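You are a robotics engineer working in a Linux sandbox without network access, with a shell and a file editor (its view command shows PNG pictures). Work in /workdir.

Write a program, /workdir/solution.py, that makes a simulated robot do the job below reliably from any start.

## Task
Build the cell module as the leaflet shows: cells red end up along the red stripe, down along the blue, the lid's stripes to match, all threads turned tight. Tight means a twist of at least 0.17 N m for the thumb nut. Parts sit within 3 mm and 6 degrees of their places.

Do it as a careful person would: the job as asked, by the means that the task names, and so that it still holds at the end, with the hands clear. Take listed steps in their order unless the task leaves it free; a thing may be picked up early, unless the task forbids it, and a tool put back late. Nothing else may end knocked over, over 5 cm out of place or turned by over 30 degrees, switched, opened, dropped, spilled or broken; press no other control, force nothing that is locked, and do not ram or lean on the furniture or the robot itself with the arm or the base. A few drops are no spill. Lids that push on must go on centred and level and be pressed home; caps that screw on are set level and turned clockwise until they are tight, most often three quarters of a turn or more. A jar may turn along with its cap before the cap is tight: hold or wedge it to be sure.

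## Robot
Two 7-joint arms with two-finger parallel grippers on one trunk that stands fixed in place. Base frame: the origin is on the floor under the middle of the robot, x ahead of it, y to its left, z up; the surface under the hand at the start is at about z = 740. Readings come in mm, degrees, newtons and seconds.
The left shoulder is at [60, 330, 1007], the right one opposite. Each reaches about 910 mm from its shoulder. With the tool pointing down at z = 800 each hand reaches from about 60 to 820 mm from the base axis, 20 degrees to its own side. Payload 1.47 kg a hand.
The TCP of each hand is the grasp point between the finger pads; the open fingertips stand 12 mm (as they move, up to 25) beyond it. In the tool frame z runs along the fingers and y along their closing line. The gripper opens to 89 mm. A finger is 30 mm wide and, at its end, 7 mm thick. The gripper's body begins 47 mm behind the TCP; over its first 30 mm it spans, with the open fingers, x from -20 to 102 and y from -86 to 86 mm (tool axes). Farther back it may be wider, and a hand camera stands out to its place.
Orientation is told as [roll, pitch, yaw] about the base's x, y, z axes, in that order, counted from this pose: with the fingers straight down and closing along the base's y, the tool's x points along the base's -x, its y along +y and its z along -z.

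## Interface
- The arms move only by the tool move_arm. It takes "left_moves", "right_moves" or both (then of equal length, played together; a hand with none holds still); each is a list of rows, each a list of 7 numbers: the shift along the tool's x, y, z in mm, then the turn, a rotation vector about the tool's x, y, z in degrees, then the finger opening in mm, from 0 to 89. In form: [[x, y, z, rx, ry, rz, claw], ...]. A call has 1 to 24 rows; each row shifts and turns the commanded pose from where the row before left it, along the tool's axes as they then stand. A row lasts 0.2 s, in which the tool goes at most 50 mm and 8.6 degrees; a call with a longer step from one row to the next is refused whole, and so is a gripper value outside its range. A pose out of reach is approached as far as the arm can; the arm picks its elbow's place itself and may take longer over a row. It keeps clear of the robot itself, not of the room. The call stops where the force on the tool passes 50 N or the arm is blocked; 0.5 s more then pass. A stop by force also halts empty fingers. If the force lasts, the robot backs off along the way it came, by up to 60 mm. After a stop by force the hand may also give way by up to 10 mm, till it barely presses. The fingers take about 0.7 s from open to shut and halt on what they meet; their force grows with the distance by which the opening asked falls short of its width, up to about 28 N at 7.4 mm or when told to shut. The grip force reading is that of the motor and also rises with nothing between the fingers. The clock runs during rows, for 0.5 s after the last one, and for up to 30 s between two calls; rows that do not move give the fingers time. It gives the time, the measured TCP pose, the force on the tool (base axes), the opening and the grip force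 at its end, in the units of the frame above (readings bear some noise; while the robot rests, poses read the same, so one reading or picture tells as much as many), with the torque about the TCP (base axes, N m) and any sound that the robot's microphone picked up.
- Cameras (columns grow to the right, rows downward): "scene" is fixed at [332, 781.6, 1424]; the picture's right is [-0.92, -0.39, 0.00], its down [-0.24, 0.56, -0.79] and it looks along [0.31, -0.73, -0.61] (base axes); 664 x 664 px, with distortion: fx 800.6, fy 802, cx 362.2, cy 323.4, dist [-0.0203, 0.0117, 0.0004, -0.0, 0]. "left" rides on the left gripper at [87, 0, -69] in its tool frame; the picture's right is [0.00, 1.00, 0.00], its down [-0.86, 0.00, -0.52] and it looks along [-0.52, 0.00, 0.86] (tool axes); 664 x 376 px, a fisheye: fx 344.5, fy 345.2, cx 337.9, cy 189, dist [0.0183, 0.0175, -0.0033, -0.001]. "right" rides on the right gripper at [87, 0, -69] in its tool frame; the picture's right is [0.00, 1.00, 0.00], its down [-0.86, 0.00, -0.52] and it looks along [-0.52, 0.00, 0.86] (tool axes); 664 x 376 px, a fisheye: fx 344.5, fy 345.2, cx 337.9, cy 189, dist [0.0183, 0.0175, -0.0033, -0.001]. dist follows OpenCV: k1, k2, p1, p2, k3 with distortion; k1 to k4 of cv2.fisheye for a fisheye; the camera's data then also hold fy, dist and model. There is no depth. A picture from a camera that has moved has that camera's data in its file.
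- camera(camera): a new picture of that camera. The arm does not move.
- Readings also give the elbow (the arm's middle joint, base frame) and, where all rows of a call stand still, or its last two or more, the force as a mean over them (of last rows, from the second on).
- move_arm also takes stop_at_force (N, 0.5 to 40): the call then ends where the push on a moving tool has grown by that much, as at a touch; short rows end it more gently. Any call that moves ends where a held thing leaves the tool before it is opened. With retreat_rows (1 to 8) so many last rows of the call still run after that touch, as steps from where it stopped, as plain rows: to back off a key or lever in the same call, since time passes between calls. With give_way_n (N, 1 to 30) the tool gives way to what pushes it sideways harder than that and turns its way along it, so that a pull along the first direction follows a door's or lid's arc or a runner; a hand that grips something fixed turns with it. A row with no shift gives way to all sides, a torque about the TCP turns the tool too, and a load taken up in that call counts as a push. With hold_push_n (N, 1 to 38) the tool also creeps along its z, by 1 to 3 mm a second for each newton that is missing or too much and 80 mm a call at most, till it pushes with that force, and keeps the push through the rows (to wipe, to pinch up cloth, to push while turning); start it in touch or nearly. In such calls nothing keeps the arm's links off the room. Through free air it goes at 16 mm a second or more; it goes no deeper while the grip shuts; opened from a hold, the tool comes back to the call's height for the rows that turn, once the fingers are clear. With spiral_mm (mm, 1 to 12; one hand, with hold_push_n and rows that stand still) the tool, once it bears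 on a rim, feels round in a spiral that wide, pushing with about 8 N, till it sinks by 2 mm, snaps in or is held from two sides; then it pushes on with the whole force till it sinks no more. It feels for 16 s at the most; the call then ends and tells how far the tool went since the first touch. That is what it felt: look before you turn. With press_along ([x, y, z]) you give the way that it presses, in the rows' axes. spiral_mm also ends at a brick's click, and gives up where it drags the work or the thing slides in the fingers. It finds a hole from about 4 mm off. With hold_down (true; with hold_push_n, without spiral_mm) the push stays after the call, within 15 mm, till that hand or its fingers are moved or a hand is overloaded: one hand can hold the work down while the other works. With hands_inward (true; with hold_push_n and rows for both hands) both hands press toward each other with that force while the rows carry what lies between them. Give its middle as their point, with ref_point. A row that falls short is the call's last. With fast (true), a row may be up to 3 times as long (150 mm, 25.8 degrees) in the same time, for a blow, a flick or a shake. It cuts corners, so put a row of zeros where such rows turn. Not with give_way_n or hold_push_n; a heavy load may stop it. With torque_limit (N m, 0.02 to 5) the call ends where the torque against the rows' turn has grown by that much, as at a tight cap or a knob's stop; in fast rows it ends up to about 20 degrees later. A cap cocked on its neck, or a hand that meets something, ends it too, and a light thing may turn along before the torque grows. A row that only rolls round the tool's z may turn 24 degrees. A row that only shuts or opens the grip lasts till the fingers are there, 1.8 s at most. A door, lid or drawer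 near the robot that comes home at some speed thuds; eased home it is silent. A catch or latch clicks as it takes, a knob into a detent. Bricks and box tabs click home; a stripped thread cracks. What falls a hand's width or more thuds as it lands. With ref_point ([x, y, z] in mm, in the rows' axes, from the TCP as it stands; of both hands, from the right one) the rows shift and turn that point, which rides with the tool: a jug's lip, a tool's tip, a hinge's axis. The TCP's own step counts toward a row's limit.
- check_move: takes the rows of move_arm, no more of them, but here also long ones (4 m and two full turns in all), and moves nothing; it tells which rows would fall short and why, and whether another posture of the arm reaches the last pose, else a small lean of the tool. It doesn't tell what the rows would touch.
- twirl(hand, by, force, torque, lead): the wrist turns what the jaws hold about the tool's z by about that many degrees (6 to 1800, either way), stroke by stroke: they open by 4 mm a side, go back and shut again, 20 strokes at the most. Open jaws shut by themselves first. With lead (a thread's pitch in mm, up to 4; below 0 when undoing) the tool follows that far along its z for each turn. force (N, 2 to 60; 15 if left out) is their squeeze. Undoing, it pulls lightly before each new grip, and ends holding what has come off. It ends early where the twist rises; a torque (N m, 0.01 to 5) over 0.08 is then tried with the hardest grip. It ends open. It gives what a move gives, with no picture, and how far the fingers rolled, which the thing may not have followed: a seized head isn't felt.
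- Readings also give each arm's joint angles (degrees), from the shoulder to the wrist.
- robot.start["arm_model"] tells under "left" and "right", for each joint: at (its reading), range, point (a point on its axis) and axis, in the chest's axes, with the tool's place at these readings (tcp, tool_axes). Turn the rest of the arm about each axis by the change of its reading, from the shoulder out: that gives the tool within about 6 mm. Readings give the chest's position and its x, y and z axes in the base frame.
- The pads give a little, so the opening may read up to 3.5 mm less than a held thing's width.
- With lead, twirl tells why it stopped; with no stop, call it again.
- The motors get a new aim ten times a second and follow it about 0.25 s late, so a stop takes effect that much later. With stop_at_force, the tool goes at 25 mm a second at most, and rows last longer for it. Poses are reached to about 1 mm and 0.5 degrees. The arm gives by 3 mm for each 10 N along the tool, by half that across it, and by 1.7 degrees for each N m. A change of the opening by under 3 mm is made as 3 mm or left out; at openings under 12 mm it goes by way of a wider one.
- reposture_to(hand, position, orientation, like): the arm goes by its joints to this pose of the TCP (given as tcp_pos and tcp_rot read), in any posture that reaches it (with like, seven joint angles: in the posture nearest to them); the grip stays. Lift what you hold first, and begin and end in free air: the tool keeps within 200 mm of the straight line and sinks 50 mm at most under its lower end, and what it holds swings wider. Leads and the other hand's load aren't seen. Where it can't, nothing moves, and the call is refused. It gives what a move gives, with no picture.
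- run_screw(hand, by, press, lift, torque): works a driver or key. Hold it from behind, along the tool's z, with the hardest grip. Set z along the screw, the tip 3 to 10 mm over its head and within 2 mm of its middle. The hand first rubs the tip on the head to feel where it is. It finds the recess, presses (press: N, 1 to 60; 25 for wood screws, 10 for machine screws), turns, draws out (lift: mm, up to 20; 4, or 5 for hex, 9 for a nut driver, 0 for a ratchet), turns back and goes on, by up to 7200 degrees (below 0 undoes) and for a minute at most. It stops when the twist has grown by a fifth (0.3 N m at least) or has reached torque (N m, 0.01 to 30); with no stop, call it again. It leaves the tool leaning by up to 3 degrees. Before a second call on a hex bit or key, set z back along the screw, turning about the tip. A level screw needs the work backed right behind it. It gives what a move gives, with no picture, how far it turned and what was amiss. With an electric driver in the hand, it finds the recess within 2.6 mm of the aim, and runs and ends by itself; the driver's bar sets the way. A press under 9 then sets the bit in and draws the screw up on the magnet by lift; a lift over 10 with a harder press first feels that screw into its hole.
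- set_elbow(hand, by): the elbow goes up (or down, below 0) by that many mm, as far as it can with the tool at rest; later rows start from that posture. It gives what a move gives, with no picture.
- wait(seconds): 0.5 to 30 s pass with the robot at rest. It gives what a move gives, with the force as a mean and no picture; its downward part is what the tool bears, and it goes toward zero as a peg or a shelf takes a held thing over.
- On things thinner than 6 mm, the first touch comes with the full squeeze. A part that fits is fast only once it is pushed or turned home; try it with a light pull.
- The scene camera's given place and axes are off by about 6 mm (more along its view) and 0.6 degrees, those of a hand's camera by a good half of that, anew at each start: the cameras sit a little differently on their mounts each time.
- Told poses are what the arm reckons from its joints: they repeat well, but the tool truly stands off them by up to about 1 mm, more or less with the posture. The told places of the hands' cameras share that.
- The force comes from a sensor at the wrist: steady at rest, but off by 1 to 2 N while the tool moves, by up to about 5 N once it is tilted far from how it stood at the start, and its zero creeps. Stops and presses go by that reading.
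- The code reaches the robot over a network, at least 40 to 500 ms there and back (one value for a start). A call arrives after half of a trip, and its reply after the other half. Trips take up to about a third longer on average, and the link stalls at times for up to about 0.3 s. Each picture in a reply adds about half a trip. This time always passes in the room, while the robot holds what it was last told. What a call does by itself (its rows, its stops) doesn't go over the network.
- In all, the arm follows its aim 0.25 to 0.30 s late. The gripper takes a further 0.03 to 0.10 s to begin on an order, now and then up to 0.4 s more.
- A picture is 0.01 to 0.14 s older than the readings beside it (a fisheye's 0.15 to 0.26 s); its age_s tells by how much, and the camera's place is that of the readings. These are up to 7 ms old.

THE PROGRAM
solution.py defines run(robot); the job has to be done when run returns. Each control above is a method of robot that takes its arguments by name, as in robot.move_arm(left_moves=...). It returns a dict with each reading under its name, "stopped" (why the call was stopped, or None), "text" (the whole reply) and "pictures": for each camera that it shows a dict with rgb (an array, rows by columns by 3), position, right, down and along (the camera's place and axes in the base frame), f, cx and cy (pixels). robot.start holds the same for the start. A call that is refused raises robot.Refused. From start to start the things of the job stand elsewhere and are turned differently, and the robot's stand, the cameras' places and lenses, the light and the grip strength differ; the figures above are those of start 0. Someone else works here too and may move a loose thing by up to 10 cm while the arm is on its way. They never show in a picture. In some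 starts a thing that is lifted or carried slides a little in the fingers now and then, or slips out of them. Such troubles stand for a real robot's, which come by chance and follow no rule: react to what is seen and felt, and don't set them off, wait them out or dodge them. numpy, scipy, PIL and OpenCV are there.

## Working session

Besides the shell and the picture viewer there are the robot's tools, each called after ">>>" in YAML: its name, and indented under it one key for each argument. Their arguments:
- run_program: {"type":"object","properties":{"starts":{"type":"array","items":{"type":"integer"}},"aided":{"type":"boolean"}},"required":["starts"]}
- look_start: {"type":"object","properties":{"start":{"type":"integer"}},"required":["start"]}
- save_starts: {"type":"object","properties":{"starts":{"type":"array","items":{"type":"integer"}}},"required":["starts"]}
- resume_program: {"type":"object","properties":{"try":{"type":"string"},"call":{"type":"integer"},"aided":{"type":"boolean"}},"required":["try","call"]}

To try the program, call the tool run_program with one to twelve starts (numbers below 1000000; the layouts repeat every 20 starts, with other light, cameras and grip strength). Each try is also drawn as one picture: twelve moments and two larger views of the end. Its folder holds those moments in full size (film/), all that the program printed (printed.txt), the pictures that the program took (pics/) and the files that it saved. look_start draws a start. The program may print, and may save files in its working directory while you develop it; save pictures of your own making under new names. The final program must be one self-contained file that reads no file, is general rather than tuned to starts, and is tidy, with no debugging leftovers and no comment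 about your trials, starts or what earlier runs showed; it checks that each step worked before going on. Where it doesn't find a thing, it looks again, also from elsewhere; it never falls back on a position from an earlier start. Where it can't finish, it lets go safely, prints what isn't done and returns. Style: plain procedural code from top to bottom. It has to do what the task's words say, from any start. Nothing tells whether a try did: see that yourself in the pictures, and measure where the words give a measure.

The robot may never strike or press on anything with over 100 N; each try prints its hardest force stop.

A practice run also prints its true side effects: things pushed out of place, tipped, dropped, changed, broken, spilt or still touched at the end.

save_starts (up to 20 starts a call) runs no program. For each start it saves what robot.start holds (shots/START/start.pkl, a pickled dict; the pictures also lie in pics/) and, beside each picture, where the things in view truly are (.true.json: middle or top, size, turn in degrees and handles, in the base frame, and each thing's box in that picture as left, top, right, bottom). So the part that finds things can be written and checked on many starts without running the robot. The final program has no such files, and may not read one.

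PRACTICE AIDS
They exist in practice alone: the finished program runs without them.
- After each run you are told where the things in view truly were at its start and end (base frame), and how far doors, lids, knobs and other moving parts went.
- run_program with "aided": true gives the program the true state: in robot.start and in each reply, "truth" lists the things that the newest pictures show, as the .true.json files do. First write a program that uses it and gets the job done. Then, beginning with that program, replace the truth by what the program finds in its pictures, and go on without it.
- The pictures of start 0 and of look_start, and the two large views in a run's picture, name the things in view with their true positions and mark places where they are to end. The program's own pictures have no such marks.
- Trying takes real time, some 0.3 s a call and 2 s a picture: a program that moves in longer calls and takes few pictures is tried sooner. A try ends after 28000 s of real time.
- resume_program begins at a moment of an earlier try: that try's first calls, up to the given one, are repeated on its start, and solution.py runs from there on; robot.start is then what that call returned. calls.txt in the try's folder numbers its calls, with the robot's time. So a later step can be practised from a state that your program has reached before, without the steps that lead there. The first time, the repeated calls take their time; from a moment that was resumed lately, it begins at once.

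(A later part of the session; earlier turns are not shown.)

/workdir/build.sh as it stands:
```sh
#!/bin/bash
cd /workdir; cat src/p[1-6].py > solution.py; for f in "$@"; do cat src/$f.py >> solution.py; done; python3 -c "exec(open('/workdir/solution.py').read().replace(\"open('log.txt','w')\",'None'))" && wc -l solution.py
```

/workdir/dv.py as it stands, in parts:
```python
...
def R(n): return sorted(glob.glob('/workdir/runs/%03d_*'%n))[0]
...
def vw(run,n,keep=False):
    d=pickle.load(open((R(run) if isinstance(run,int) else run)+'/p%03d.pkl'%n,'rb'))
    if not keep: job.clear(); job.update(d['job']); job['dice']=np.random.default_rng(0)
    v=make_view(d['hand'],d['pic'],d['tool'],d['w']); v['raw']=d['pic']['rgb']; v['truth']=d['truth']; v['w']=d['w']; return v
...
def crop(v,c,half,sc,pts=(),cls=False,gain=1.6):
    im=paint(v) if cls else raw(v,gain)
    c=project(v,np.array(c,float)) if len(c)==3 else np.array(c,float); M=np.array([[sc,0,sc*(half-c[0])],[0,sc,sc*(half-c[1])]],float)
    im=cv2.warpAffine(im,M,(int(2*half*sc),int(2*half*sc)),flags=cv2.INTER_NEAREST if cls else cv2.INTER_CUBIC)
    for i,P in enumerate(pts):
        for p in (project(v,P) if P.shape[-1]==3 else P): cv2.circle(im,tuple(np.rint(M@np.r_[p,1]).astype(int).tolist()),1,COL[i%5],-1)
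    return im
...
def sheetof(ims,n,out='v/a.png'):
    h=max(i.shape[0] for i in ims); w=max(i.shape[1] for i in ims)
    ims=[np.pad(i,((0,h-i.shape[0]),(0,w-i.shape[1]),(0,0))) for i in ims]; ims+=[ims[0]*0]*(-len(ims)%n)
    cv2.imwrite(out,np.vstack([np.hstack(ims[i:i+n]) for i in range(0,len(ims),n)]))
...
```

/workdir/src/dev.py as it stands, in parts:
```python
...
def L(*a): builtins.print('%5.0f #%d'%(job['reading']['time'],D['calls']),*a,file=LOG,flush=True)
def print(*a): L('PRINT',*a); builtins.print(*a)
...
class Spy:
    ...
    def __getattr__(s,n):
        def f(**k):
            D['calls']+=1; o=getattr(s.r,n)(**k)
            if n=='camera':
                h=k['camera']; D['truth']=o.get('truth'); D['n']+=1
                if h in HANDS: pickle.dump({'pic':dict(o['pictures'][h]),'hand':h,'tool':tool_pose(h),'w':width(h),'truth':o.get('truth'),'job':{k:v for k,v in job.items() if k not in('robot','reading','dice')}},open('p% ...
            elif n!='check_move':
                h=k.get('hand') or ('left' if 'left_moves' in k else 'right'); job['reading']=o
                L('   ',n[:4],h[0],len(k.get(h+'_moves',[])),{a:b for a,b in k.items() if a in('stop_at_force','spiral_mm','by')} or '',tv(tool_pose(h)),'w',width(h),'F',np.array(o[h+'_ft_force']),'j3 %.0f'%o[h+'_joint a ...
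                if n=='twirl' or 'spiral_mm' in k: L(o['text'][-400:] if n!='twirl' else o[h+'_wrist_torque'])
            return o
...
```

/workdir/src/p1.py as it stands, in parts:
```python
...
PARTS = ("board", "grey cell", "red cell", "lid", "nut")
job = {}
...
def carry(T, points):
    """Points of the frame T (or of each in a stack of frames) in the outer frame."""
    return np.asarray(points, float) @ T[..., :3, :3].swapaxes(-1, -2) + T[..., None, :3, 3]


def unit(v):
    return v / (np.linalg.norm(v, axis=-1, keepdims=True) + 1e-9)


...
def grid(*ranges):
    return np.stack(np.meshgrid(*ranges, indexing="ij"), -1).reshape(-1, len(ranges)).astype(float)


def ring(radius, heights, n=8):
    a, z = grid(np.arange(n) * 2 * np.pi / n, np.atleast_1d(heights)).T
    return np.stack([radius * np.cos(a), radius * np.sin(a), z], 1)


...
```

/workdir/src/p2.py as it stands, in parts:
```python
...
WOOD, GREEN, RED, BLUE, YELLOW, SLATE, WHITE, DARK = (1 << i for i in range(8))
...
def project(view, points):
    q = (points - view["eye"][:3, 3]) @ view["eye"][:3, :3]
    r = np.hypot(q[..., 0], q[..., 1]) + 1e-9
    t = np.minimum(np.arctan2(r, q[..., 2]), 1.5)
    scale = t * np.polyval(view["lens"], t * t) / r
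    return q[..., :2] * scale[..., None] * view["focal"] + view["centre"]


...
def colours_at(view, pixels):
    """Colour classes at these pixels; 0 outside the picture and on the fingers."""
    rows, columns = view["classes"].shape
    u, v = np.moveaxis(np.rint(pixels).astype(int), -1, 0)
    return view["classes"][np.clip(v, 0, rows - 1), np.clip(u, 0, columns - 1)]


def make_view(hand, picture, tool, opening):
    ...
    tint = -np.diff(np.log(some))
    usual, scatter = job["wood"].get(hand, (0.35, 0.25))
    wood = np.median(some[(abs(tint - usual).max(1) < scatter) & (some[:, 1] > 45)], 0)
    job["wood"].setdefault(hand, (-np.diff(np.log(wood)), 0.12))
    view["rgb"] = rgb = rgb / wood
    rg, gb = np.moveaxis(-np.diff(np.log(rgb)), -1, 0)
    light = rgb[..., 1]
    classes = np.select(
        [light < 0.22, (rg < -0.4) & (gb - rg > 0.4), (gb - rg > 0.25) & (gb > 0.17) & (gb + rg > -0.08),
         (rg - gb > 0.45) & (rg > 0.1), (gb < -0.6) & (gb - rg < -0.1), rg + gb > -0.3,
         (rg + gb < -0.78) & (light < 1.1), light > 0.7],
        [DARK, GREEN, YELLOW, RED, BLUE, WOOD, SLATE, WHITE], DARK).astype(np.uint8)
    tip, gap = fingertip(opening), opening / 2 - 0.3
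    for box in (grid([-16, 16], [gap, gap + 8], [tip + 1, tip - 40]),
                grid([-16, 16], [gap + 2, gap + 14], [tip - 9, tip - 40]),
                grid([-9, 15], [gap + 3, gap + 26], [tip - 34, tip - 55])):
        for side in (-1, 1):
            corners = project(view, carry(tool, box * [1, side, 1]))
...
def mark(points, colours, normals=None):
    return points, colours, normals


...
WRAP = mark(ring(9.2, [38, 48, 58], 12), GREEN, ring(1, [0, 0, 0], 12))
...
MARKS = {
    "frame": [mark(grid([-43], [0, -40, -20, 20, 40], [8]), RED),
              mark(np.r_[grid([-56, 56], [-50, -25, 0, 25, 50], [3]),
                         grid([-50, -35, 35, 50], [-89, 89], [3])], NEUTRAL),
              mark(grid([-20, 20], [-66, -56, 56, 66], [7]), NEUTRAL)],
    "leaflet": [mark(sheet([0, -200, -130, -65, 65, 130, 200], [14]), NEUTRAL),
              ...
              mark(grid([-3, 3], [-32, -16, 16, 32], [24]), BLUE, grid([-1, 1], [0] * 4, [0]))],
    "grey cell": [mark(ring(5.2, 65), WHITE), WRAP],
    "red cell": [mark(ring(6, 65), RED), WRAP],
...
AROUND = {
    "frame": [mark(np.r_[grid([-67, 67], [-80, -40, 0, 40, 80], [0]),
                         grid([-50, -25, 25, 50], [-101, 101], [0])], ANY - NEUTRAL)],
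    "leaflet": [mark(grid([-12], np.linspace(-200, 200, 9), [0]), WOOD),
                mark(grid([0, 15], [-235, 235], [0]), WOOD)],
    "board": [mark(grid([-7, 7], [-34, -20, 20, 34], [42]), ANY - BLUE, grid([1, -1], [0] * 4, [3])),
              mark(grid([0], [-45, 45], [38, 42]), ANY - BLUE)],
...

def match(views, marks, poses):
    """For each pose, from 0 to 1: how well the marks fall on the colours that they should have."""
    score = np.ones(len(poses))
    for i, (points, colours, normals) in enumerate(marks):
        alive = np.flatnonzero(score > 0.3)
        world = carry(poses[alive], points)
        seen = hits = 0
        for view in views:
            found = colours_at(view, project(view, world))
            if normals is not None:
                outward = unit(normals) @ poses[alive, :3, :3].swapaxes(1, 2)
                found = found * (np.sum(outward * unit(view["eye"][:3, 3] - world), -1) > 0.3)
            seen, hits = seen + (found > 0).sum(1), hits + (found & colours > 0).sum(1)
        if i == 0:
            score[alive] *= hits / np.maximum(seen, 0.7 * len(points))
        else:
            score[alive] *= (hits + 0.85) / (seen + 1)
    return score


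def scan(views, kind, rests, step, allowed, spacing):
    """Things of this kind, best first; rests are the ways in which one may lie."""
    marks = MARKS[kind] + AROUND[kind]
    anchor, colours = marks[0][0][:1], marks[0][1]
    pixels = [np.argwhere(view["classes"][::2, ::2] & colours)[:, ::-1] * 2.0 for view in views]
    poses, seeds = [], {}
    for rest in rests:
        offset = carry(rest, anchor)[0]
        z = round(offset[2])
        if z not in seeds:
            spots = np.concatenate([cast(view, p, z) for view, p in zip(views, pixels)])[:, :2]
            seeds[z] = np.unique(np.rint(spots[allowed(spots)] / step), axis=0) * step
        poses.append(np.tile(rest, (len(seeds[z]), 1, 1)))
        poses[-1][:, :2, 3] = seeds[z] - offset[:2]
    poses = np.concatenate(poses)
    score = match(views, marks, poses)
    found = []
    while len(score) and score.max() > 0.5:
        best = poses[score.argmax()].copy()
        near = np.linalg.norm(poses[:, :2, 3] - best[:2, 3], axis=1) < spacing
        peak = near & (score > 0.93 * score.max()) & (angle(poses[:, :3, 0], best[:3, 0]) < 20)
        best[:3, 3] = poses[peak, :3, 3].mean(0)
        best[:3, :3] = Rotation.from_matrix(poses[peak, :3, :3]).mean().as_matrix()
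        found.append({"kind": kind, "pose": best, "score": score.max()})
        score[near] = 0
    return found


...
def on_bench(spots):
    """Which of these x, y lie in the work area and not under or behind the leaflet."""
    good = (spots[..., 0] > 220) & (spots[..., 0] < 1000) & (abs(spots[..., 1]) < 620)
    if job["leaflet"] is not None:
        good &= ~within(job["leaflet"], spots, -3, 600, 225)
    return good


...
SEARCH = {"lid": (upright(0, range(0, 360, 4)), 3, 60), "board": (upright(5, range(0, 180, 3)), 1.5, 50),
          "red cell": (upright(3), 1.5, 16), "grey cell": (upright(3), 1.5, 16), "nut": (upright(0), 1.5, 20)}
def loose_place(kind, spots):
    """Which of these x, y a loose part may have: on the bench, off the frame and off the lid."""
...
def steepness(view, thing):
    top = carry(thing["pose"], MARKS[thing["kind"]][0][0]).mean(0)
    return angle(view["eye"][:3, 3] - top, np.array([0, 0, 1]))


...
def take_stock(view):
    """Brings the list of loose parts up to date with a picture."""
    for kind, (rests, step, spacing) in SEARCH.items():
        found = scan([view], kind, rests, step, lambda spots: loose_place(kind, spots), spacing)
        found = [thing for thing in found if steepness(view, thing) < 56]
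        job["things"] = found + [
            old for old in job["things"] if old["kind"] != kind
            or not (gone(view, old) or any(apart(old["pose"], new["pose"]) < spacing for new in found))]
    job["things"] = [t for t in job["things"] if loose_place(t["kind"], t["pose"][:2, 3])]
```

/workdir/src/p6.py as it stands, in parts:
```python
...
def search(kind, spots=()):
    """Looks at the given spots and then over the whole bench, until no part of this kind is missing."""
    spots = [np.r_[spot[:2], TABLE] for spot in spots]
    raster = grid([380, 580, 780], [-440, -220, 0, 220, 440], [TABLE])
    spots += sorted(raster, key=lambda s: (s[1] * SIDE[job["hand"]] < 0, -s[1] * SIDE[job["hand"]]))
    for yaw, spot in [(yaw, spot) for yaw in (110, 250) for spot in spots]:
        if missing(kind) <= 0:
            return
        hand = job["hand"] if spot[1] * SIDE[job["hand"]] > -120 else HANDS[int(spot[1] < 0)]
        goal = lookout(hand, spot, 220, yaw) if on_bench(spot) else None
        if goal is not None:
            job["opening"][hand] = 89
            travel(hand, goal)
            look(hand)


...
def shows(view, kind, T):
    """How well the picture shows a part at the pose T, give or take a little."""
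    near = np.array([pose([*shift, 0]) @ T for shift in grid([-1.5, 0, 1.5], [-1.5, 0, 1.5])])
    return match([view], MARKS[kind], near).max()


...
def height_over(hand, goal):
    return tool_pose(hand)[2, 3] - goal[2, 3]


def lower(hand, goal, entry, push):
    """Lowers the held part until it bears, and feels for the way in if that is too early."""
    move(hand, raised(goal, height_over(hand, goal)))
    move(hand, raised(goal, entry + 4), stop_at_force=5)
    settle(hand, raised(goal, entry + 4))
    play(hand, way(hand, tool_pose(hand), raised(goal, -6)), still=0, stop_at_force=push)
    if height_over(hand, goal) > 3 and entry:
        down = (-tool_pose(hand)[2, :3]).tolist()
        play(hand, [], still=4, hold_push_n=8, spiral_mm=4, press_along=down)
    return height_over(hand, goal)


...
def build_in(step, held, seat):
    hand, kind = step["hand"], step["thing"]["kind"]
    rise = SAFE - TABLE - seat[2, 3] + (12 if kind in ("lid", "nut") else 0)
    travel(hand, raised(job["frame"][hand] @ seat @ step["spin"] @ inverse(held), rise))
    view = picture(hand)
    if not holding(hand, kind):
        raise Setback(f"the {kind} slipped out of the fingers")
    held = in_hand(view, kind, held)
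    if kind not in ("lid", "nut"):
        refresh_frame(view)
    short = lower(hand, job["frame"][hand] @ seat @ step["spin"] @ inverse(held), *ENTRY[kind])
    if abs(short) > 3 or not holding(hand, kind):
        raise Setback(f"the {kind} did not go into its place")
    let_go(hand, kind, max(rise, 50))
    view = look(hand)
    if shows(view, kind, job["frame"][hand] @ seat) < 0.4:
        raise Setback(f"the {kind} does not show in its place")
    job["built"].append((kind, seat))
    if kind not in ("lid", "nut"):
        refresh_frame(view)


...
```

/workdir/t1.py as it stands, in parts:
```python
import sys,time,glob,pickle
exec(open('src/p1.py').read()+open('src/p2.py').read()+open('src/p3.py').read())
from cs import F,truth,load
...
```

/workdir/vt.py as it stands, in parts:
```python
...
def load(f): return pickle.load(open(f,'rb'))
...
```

View /workdir/v/a.png

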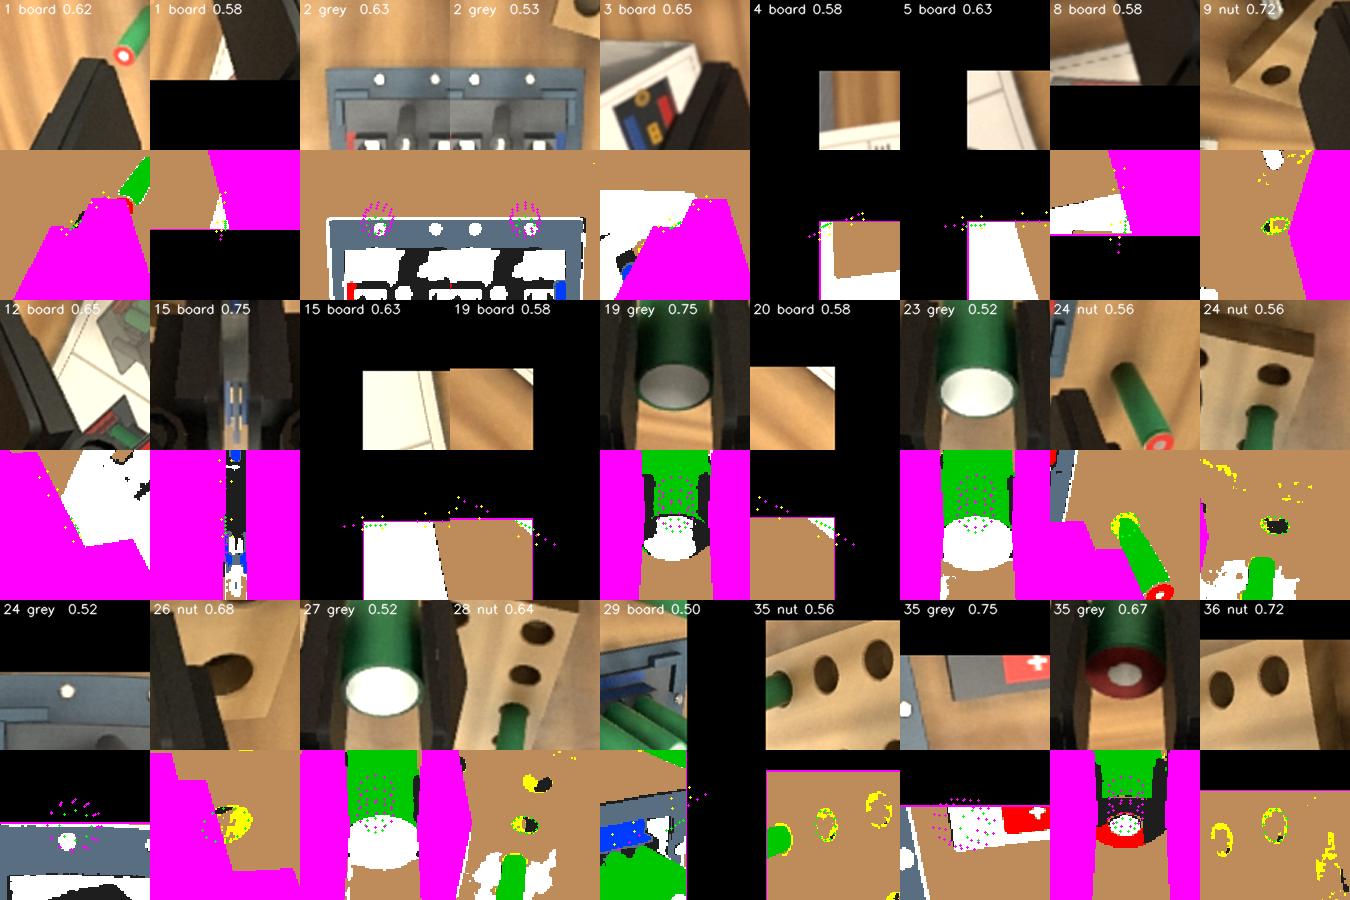

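```bash
cd /workdir; python3 - <<'E'
import re
p=open('src/p2.py').read()
old=p[p.index('def match('):p.index('def scan(')]
new='''def match(views, marks, poses, benefit):
    """For each pose, from 0 to 1: how well the marks fall on the colours that they should have.
    A point that no picture shows counts as much as benefit."""
    score = np.ones(len(poses))
    for i, (points, colours, normals) in enumerate(marks):
        alive = np.flatnonzero(score > 0.3)
        world = carry(poses[alive], points)
        facing = seen = hits = 0
        for view in views:
            faces = np.ones(world.shape[:2], bool)
            if normals is not None:
                outward = unit(normals) @ poses[alive, :3, :3].swapaxes(1, 2)
                faces = np.sum(outward * unit(view["eye"][:3, 3] - world), -1) > 0.3
            found = colours_at(view, project(view, world)) * faces
            facing = np.maximum(facing, faces.sum(1))
            seen, hits = seen + (found > 0).sum(1), hits + (found & colours > 0).sum(1)
        if i == 0:
            score[alive] *= hits / np.maximum(seen, 0.7 * facing + 1e-9)
        else:
            hidden = np.maximum(facing - seen, 0)
            score[alive] *= (hits + benefit * hidden + 0.85) / (seen + hidden + 1)
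    return score


'''
p=p.replace(old,new)
p=p.replace("score = match(views, marks, poses)\n","score = match(views, marks, poses, 0.45 if kind in PARTS else 0.85)\n")
p=p.replace("found = [thing for thing in found if steepness(view, thing) < 56]","found = [thing for thing in found if thing[\"score\"] > 0.7 and steepness(view, thing) < 56]")
open('src/p2.py','w').write(p)
p=open('src/p6.py').read()
p=p.replace("match([view], MARKS[kind], near)","match([view], MARKS[kind], near, 0.85)").replace("on_bench(spot) else","on_bench(spot[:2]) else")
open('src/p6.py','w').write(p)
E
cat > a2.py <<'E'
from dv import *
# detection statistics over a run
run=int(sys.argv[1]); N=len(glob.glob(R(run)+'/p*.pkl')); ims=[]
for n in range(1,N+1):
    v=vw(run,n)
    if n<13: m=pickle.load(open(R(run)+'/p013.pkl','rb'))['job']; job.update(m); v['eye']=v['told']@job['mount'][v['hand']]
    if job.get('load'): continue
    s=''
    for kind in SEARCH:
        rests,step,sp=SEARCH[kind]
        for t in scan([v],kind,rests,step,lambda s:loose_place(kind,s),sp):
            nm={'board':'protection board','nut':'thumb nut','lid':'contact lid'}.get(kind,'battery cell')
            tt=[x for x in v['truth'] if x['name']==nm and np.linalg.norm(t['pose'][:2,3]-x['centre'][:2])<12]
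            if steepness(v,t)<56 and loose_place(kind,t['pose'][:2,3]): s+=' %s%s%.2f'%('' if tt else 'FALSE-',kind[0],t['score'])
    print(n,s)
E
python3 a2.py 9
```

```text
1  r0.98 r0.85 r0.58 g0.98 g0.98 g0.98 g0.85
2  l0.96 r0.98 r0.97 r0.97 g0.94 g0.84 g0.73 FALSE-g0.63 FALSE-g0.53 FALSE-n0.78
3  l0.91 n0.97 n0.82
4  l0.96 r0.89 r0.62 n0.98
5  b0.70 r0.97
6  l0.96 r0.85 r0.75 g0.98 g0.90 g0.82
7  l0.96 r0.98 r0.76
8  l0.63 r0.98 r0.98 g0.98 g0.98 g0.86
9  l0.96 r0.98 r0.97 FALSE-n0.62
10  b0.69 r0.98 r0.97
11  l0.96 r0.95 g0.98 g0.81
12  b0.70
13  b0.79
14  b0.68
16  r0.97
17  r0.98 g0.98 g0.98 g0.98 g0.97
18  g0.98
20  l0.96 r0.98 r0.84 g0.98 n0.96 n0.96
21  r0.84 g0.97 g0.97 g0.91
22  r0.97 g0.98 g0.98 g0.89
24  r0.97 r0.85 FALSE-n0.56 FALSE-n0.56
25  r0.98 r0.91 g0.97 g0.84
26  r0.97 g0.98 g0.97
28  r0.98 r0.95 FALSE-n0.64
29  r0.84 g0.97
30  r0.84 g0.98
32  l0.96 r0.98
33  r0.98 r0.97
34 
36  FALSE-g0.67 FALSE-n0.68 FALSE-n0.64 FALSE-n0.56
37  r0.97
38 
40  r0.98
41  r0.97 FALSE-n0.56
42 
```

```bash
cd /workdir; cat > a3.py <<'E'
from dv import *
ims=[]
for n in (5,10,12,13,14):
    v=vw(9,n)
    if n<13: m=pickle.load(open(R(9)+'/p013.pkl','rb'))['job']; job.update(m); v['eye']=v['told']@job['mount'][v['hand']]
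    kind='board'; rests,step,sp=SEARCH[kind]
    t=scan([v],kind,rests,step,lambda s:loose_place(kind,s),sp)[0]
    M=MARKS[kind]+AROUND[kind]
    print(n,[round(match([v],[M[0],m],t['pose'][None],.45)[0],2) for m in M])
    c=carry(t['pose'],[[0,0,25]])[0]; h=120 if n==14 else 60
    ims.append(np.vstack([crop(v,c,h,132/h,[carry(t['pose'],m[0]) for m in M] if k else [],k) for k in(0,1)]))
sheetof(ims,5)
E
python3 a3.py
```

```text
5 [np.float64(0.98), np.float64(0.98), np.float64(0.97), np.float64(0.76), np.float64(0.97)]
10 [np.float64(0.98), np.float64(0.84), np.float64(0.97), np.float64(0.87), np.float64(0.97)]
12 [np.float64(0.98), np.float64(0.98), np.float64(0.97), np.float64(0.76), np.float64(0.97)]
13 [np.float64(0.98), np.float64(0.98), np.float64(0.85), np.float64(0.98), np.float64(0.97)]
14 [np.float64(0.98), np.float64(0.69), np.float64(0.85), np.float64(0.98), np.float64(0.97)]
```

View /workdir/v/a.png

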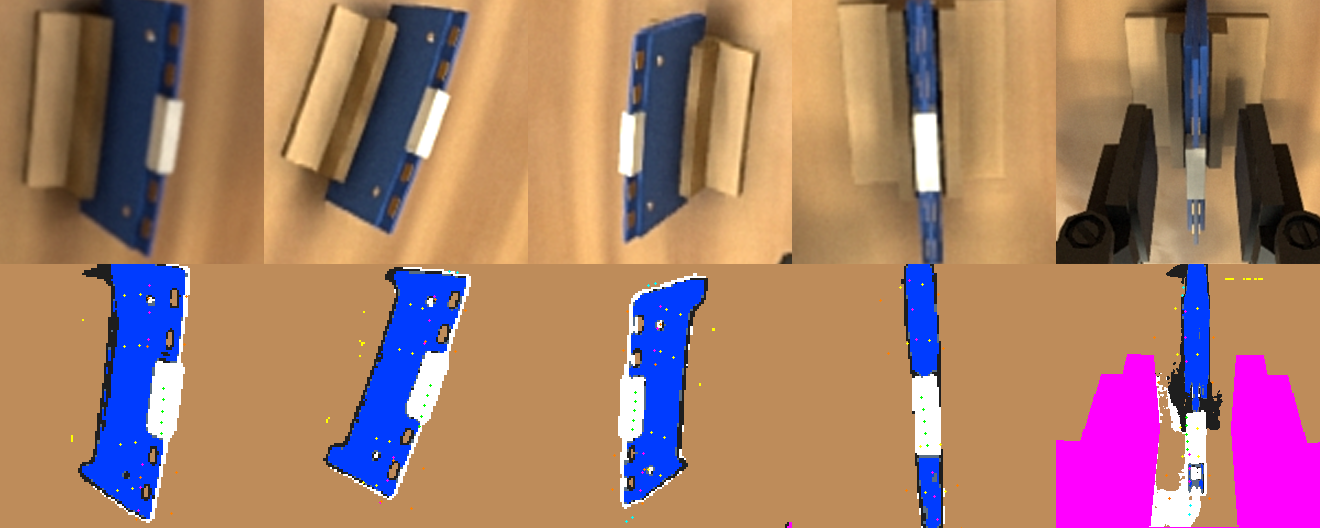

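```bash
cd /workdir; python3 - <<'E'
p=open('src/p2.py').read()
p=p.replace("grid([1, -1], [0] * 4, [3]))","grid([1, -1], [0] * 4, [0.4]))").replace("hidden + 0.85) /","hidden + 1) /")
p=p.replace('"grey cell": [mark(ring(5.2, 65), WHITE), WRAP]','"grey cell": [mark(np.r_[ring(3, 65, 4), ring(6, 65)], WHITE), WRAP]')
open('src/p2.py','w').write(p)
E
cat > a4.py <<'E'
from dv import *
for n in (2,3,4,20,9,28,36,41):
    v=vw(9,n)
    if n<13: m=pickle.load(open(R(9)+'/p013.pkl','rb'))['job']; job.update(m); v['eye']=v['told']@job['mount'][v['hand']]
    kind='nut'; rests,step,sp=SEARCH[kind]
    for t in scan([v],kind,rests,step,lambda s:loose_place(kind,s),sp):
        px=np.rint(project(v,carry(t['pose'],MARKS[kind][0][0]))).astype(int); c=np.median(v['rgb'][px[:,1].clip(0,375),px[:,0].clip(0,663)],0)
        print(n,t['pose'][:2,3],'%.2f'%t['score'],'light %.2f rg %.2f gb %.2f'%(c[1],*-np.diff(np.log(c))))
E
python3 a4.py;  python3 a2.py 9 | grep -E 'FALSE|b0|b1'
```

```text
2 [ 687.5 -244.5] 0.82 light 0.60 rg 0.13 gb 0.97
3 [ 685.  -258.5] 1.00 light 1.14 rg -0.02 gb 0.66
3 [ 609.1 -313.9] 0.85 light 0.99 rg -0.00 gb 0.74
4 [ 685.5 -259. ] 1.00 light 1.04 rg 0.01 gb 0.78
20 [ 614.  -309.9] 1.00 light 0.87 rg -0.01 gb 0.66
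20 [ 688.  -256.5] 1.00 light 0.83 rg -0.00 gb 0.75
9 [ 689.  -256.5] 1.00 light 0.79 rg 0.03 gb 0.62
9 [668. 168.] 0.65 light 0.32 rg 0.08 gb 0.44
9 [ 606.5 -295.5] 0.62 light 0.45 rg 0.24 gb 0.94
28 [620.  223.5] 0.67 light 0.27 rg 0.10 gb 0.43
36 [660.5 169.5] 0.70 light 0.29 rg 0.10 gb 0.37
36 [629.  265.5] 0.67 light 0.25 rg 0.14 gb 0.48
36 [671.  211.5] 0.58 light 0.29 rg 0.10 gb 0.42
41 [ 612.5 -310.5] 1.00 light 0.76 rg 0.01 gb 0.46
41 [ 689.8 -257.2] 1.00 light 0.78 rg 0.01 gb 0.45
41 [617.  178.5] 0.58 light 0.31 rg 0.12 gb 0.44
41 [ 674.  -241.5] 0.57 light 0.49 rg 0.24 gb 1.05
1  FALSE-b0.57 r1.00 r0.88 r0.59 g1.00 g1.00 g0.92 g0.87
2  l1.00 FALSE-b0.57 r1.00 r1.00 r1.00 g1.00 g1.00 g0.83 FALSE-n0.82
3  l0.94 FALSE-b0.57 n1.00 n0.85
4  l1.00 b0.72 r0.91 r0.63 n1.00
5  b1.00 r1.00
6  l1.00 b0.64 FALSE-b0.57 r0.88 r0.77 g1.00 g1.00 g0.78
7  l1.00 FALSE-b0.51 r1.00 r0.78
9  l1.00 r1.00 r1.00 FALSE-r0.53 FALSE-n0.65
10  b1.00 r1.00 r1.00
11  l1.00 FALSE-b0.57 FALSE-b0.57 FALSE-b0.57 FALSE-b0.57 r1.00 g1.00 g0.83
12  l0.51 b1.00 FALSE-b0.57
13  b1.00
14  b0.86
17  FALSE-b0.57 r1.00 g1.00 g1.00 g1.00 g1.00
20  l1.00 FALSE-b0.57 FALSE-b0.57 FALSE-b0.57 FALSE-b0.57 r1.00 r1.00 g1.00 n1.00 n1.00
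21  FALSE-b0.57 FALSE-b0.57 r1.00 g1.00 g1.00 g1.00
24  r1.00 r0.87 FALSE-g0.59 FALSE-n0.58 FALSE-n0.58
25  FALSE-b0.57 FALSE-b0.57 r1.00 r1.00 g1.00 g1.00
26  r1.00 g1.00 g1.00 FALSE-n0.50
28  r1.00 r1.00 FALSE-n0.67
29  FALSE-b0.57 FALSE-b0.57 r1.00 g1.00
32  l1.00 FALSE-b0.57 r1.00
36  FALSE-g0.80 FALSE-n0.70 FALSE-n0.67 FALSE-n0.58
41  FALSE-b0.57 r1.00 FALSE-n0.58
```

```bash
cd /workdir; python3 - <<'E'
p=open('src/p2.py').read()
p=p.replace("(gb - rg > 0.25) & (gb > 0.17) & (gb + rg > -0.08),\n         (rg","(gb - rg > 0.25) & (gb > 0.17) & (gb + rg > -0.08) & (light > 0.36),\n         (rg").replace("(gb - rg > 0.4), (gb","(gb - rg > 0.4),\n         (gb")
open('src/p2.py','w').write(p)
p=open('src/p6.py').read()
p=p.replace("if abs(short) > 3 or","if abs(short) > 5 or").replace("if height_over(hand, goal) > 3 and entry","if height_over(hand, goal) > 4.5 and entry")
open('src/p6.py','w').write(p)
p=open('src/dev.py').read()
p=p.replace("if not a.startswith(('left_','right_','chest'))","if not a.startswith(('left','right','chest'))")
p+='''
def search(kind,spots=()): L('SEARCH skipped',kind)
'''
open('src/dev.py','w').write(p)
E
./build.sh dev
```

```text
1051 solution.py
```

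>>> run_program:
  starts: [105,106,107]
  aided: true

```text
start 105: the program ran to its end; ended at 96 s after 48 calls; force stops 0; side effects: none; picture: runs/010_start105/film.png
truly, at the start (base frame, mm): battery cell middle [621.0, 208.0, 772.0], turned 72.0 degrees; battery cell middle [439.0, 119.0, 778.0], turned -107.0 degrees; battery cell middle [428.0, 81.0, 778.0], turned -107.0 degrees; battery cell middle [416.0, 43.0, 778.0], turned -107.0 degrees; battery cell middle [501.0, 142.0, 778.0], turned -107.0 degrees; battery cell middle [651.0, 131.0, 772.0], turned -41.0 degrees; battery cell middle [477.0, 66.0, 778.0], turned -107.0 degrees; battery cell middle [646.0, -121.0, 772.0], turned -104.0 degrees; protection board middle [526.0, -323.0, 766.0], turned -65.0 degrees; contact lid middle [665.0, -330.0, 752.0], turned 168.0 degrees; thumb nut middle [351.0, -200.0, 746.0], turned 42.0 degrees; thumb nut middle [502.0, -434.0, 746.0], turned 149.0 degrees; cell block middle [458.0, 93.0, 751.0], turned -107.0 degrees; board rest middle [526.0, -323.0, 748.0], turned -65.0 degrees; cell frame middle [550.0, -120.0, 788.0], turned -90.0 degrees
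truly, at the end (base frame, mm): battery cell middle [621.0, 208.0, 772.0], turned 72.0 degrees; battery cell middle [439.0, 119.0, 778.0], turned -107.0 degrees; battery cell middle [428.0, 81.0, 778.0], turned -107.0 degrees; battery cell middle [416.0, 43.0, 778.0], turned -107.0 degrees; battery cell middle [501.0, 142.0, 778.0], turned -107.0 degrees; battery cell middle [651.0, 131.0, 772.0], turned -41.0 degrees; battery cell middle [477.0, 66.0, 778.0], turned -107.0 degrees; battery cell middle [646.0, -121.0, 772.0], turned -104.0 degrees; protection board middle [490.0, -228.0, 745.0], turned -36.0 degrees; contact lid middle [665.0, -330.0, 752.0], turned 168.0 degrees; thumb nut middle [351.0, -200.0, 746.0], turned 42.0 degrees; thumb nut middle [502.0, -434.0, 746.0], turned 149.0 degrees; cell frame middle [550.0, -119.0, 788.0], turned -90.0 degrees; board rest middle [526.0, -323.0, 748.0], turned -66.0 degrees; module leaflet middle [816.0, -38.0, 873.0], turned -91.0 degrees; cell block middle [458.0, 93.0, 751.0], turned -107.0 degrees
trying again: the right hand was stopped: stopped in row 6 (right hand): the held thing left the tool; the commanded pose is now the measured one
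trying again: no board was found
trying again: no board was found
trying again: no board was found
built 0 cpu 5

start 106: the program ran to its end; ended at 529 s after 269 calls; force stops 0; side effects: none; picture: runs/010_start106/film.png
truly, at the start (base frame, mm): battery cell middle [673.0, 387.0, 772.0], turned 43.0 degrees; battery cell middle [539.0, 275.0, 778.0], turned -85.0 degrees; battery cell middle [542.0, 236.0, 778.0], turned -85.0 degrees; battery cell middle [378.0, 139.0, 772.0], turned 15.0 degrees; battery cell middle [587.0, 320.0, 778.0], turned -85.0 degrees; battery cell middle [651.0, 269.0, 772.0], turned 170.0 degrees; battery cell middle [594.0, 240.0, 778.0], turned -85.0 degrees; battery cell middle [644.0, 87.0, 772.0], turned 71.0 degrees; protection board middle [530.0, -167.0, 766.0], turned -104.0 degrees; contact lid middle [624.0, -196.0, 752.0], turned 88.0 degrees; thumb nut middle [400.0, -107.0, 746.0], turned 46.0 degrees; thumb nut middle [511.0, -293.0, 746.0], turned 20.0 degrees; board rest middle [530.0, -167.0, 748.0], turned -104.0 degrees; cell frame middle [550.0, 30.0, 788.0], turned -90.0 degrees; cell block middle [566.0, 258.0, 751.0], turned -85.0 degrees
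truly, at the end (base frame, mm): battery cell middle [522.0, 18.0, 779.0], turned -15.0 degrees; battery cell middle [577.0, 18.0, 779.0], turned 99.0 degrees; battery cell middle [577.0, -5.0, 779.0], turned -25.0 degrees; battery cell middle [523.0, -5.0, 779.0], turned 60.0 degrees; battery cell middle [577.0, 64.0, 779.0], turned -145.0 degrees; battery cell middle [522.0, 41.0, 779.0], turned 110.0 degrees; battery cell middle [577.0, 42.0, 779.0], turned -171.0 degrees; battery cell middle [522.0, 64.0, 779.0], turned -50.0 degrees; protection board middle [549.0, 29.0, 768.0], turned -90.0 degrees; contact lid middle [550.0, 30.0, 824.0], turned -90.0 degrees; thumb nut middle [550.0, -33.0, 843.0], turned 0.0 degrees; thumb nut middle [550.0, -31.0, 830.0], turned 43.0 degrees; cell frame middle [550.0, 30.0, 788.0], turned -90.0 degrees; board rest middle [530.0, -167.0, 748.0], turned -104.0 degrees; module leaflet middle [825.0, 106.0, 873.0], turned -99.0 degrees; cell block middle [565.0, 258.0, 751.0], turned -85.0 degrees
trying again: the right hand fell short
trying again: the nut did not go into its place
trying again: no nut was found
trying again: no nut was found
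built 10 cpu 22

start 107: the program ran to its end; ended at 114 s after 51 calls; force stops 0; side effects: none; picture: runs/010_start107/film.png
truly, at the start (base frame, mm): battery cell middle [356.0, 312.0, 772.0], turned 100.0 degrees; battery cell middle [584.0, 361.0, 778.0], turned -82.0 degrees; battery cell middle [590.0, 322.0, 778.0], turned -82.0 degrees; battery cell middle [410.0, 64.0, 772.0], turned 26.0 degrees; battery cell middle [630.0, 408.0, 778.0], turned -82.0 degrees; battery cell middle [635.0, 369.0, 778.0], turned -82.0 degrees; battery cell middle [641.0, 329.0, 778.0], turned -82.0 degrees; battery cell middle [666.0, 68.0, 772.0], turned -71.0 degrees; protection board middle [535.0, -110.0, 766.0], turned -77.0 degrees; contact lid middle [614.0, -246.0, 752.0], turned -82.0 degrees; thumb nut middle [703.0, -5.0, 746.0], turned -67.0 degrees; thumb nut middle [391.0, -68.0, 746.0], turned -157.0 degrees; board rest middle [535.0, -110.0, 748.0], turned -77.0 degrees; cell block middle [612.0, 345.0, 751.0], turned -82.0 degrees; cell frame middle [550.0, 80.0, 788.0], turned -90.0 degrees
truly, at the end (base frame, mm): battery cell middle [356.0, 312.0, 772.0], turned 100.0 degrees; battery cell middle [584.0, 361.0, 778.0], turned -82.0 degrees; battery cell middle [590.0, 322.0, 778.0], turned -82.0 degrees; battery cell middle [410.0, 64.0, 772.0], turned 26.0 degrees; battery cell middle [630.0, 408.0, 778.0], turned -82.0 degrees; battery cell middle [635.0, 369.0, 778.0], turned -82.0 degrees; battery cell middle [641.0, 329.0, 778.0], turned -82.0 degrees; battery cell middle [666.0, 68.0, 772.0], turned -71.0 degrees; protection board middle [550.0, 81.0, 768.0], turned -90.0 degrees; contact lid middle [614.0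, -246.0, 752.0], turned -82.0 degrees; thumb nut middle [703.0, -5.0, 746.0], turned -67.0 degrees; thumb nut middle [391.0, -68.0, 746.0], turned -157.0 degrees; cell frame middle [549.0, 81.0, 788.0], turned -90.0 degrees; board rest middle [535.0, -110.0, 748.0], turned -77.0 degrees; module leaflet middle [845.0, 8.0, 873.0], turned -91.0 degrees; cell block middle [612.0, 345.0, 751.0], turned -82.0 degrees
trying again: the board did not go into its place
trying again: no board was found
trying again: no board was found
trying again: no board was found
built 0 cpu 6
```

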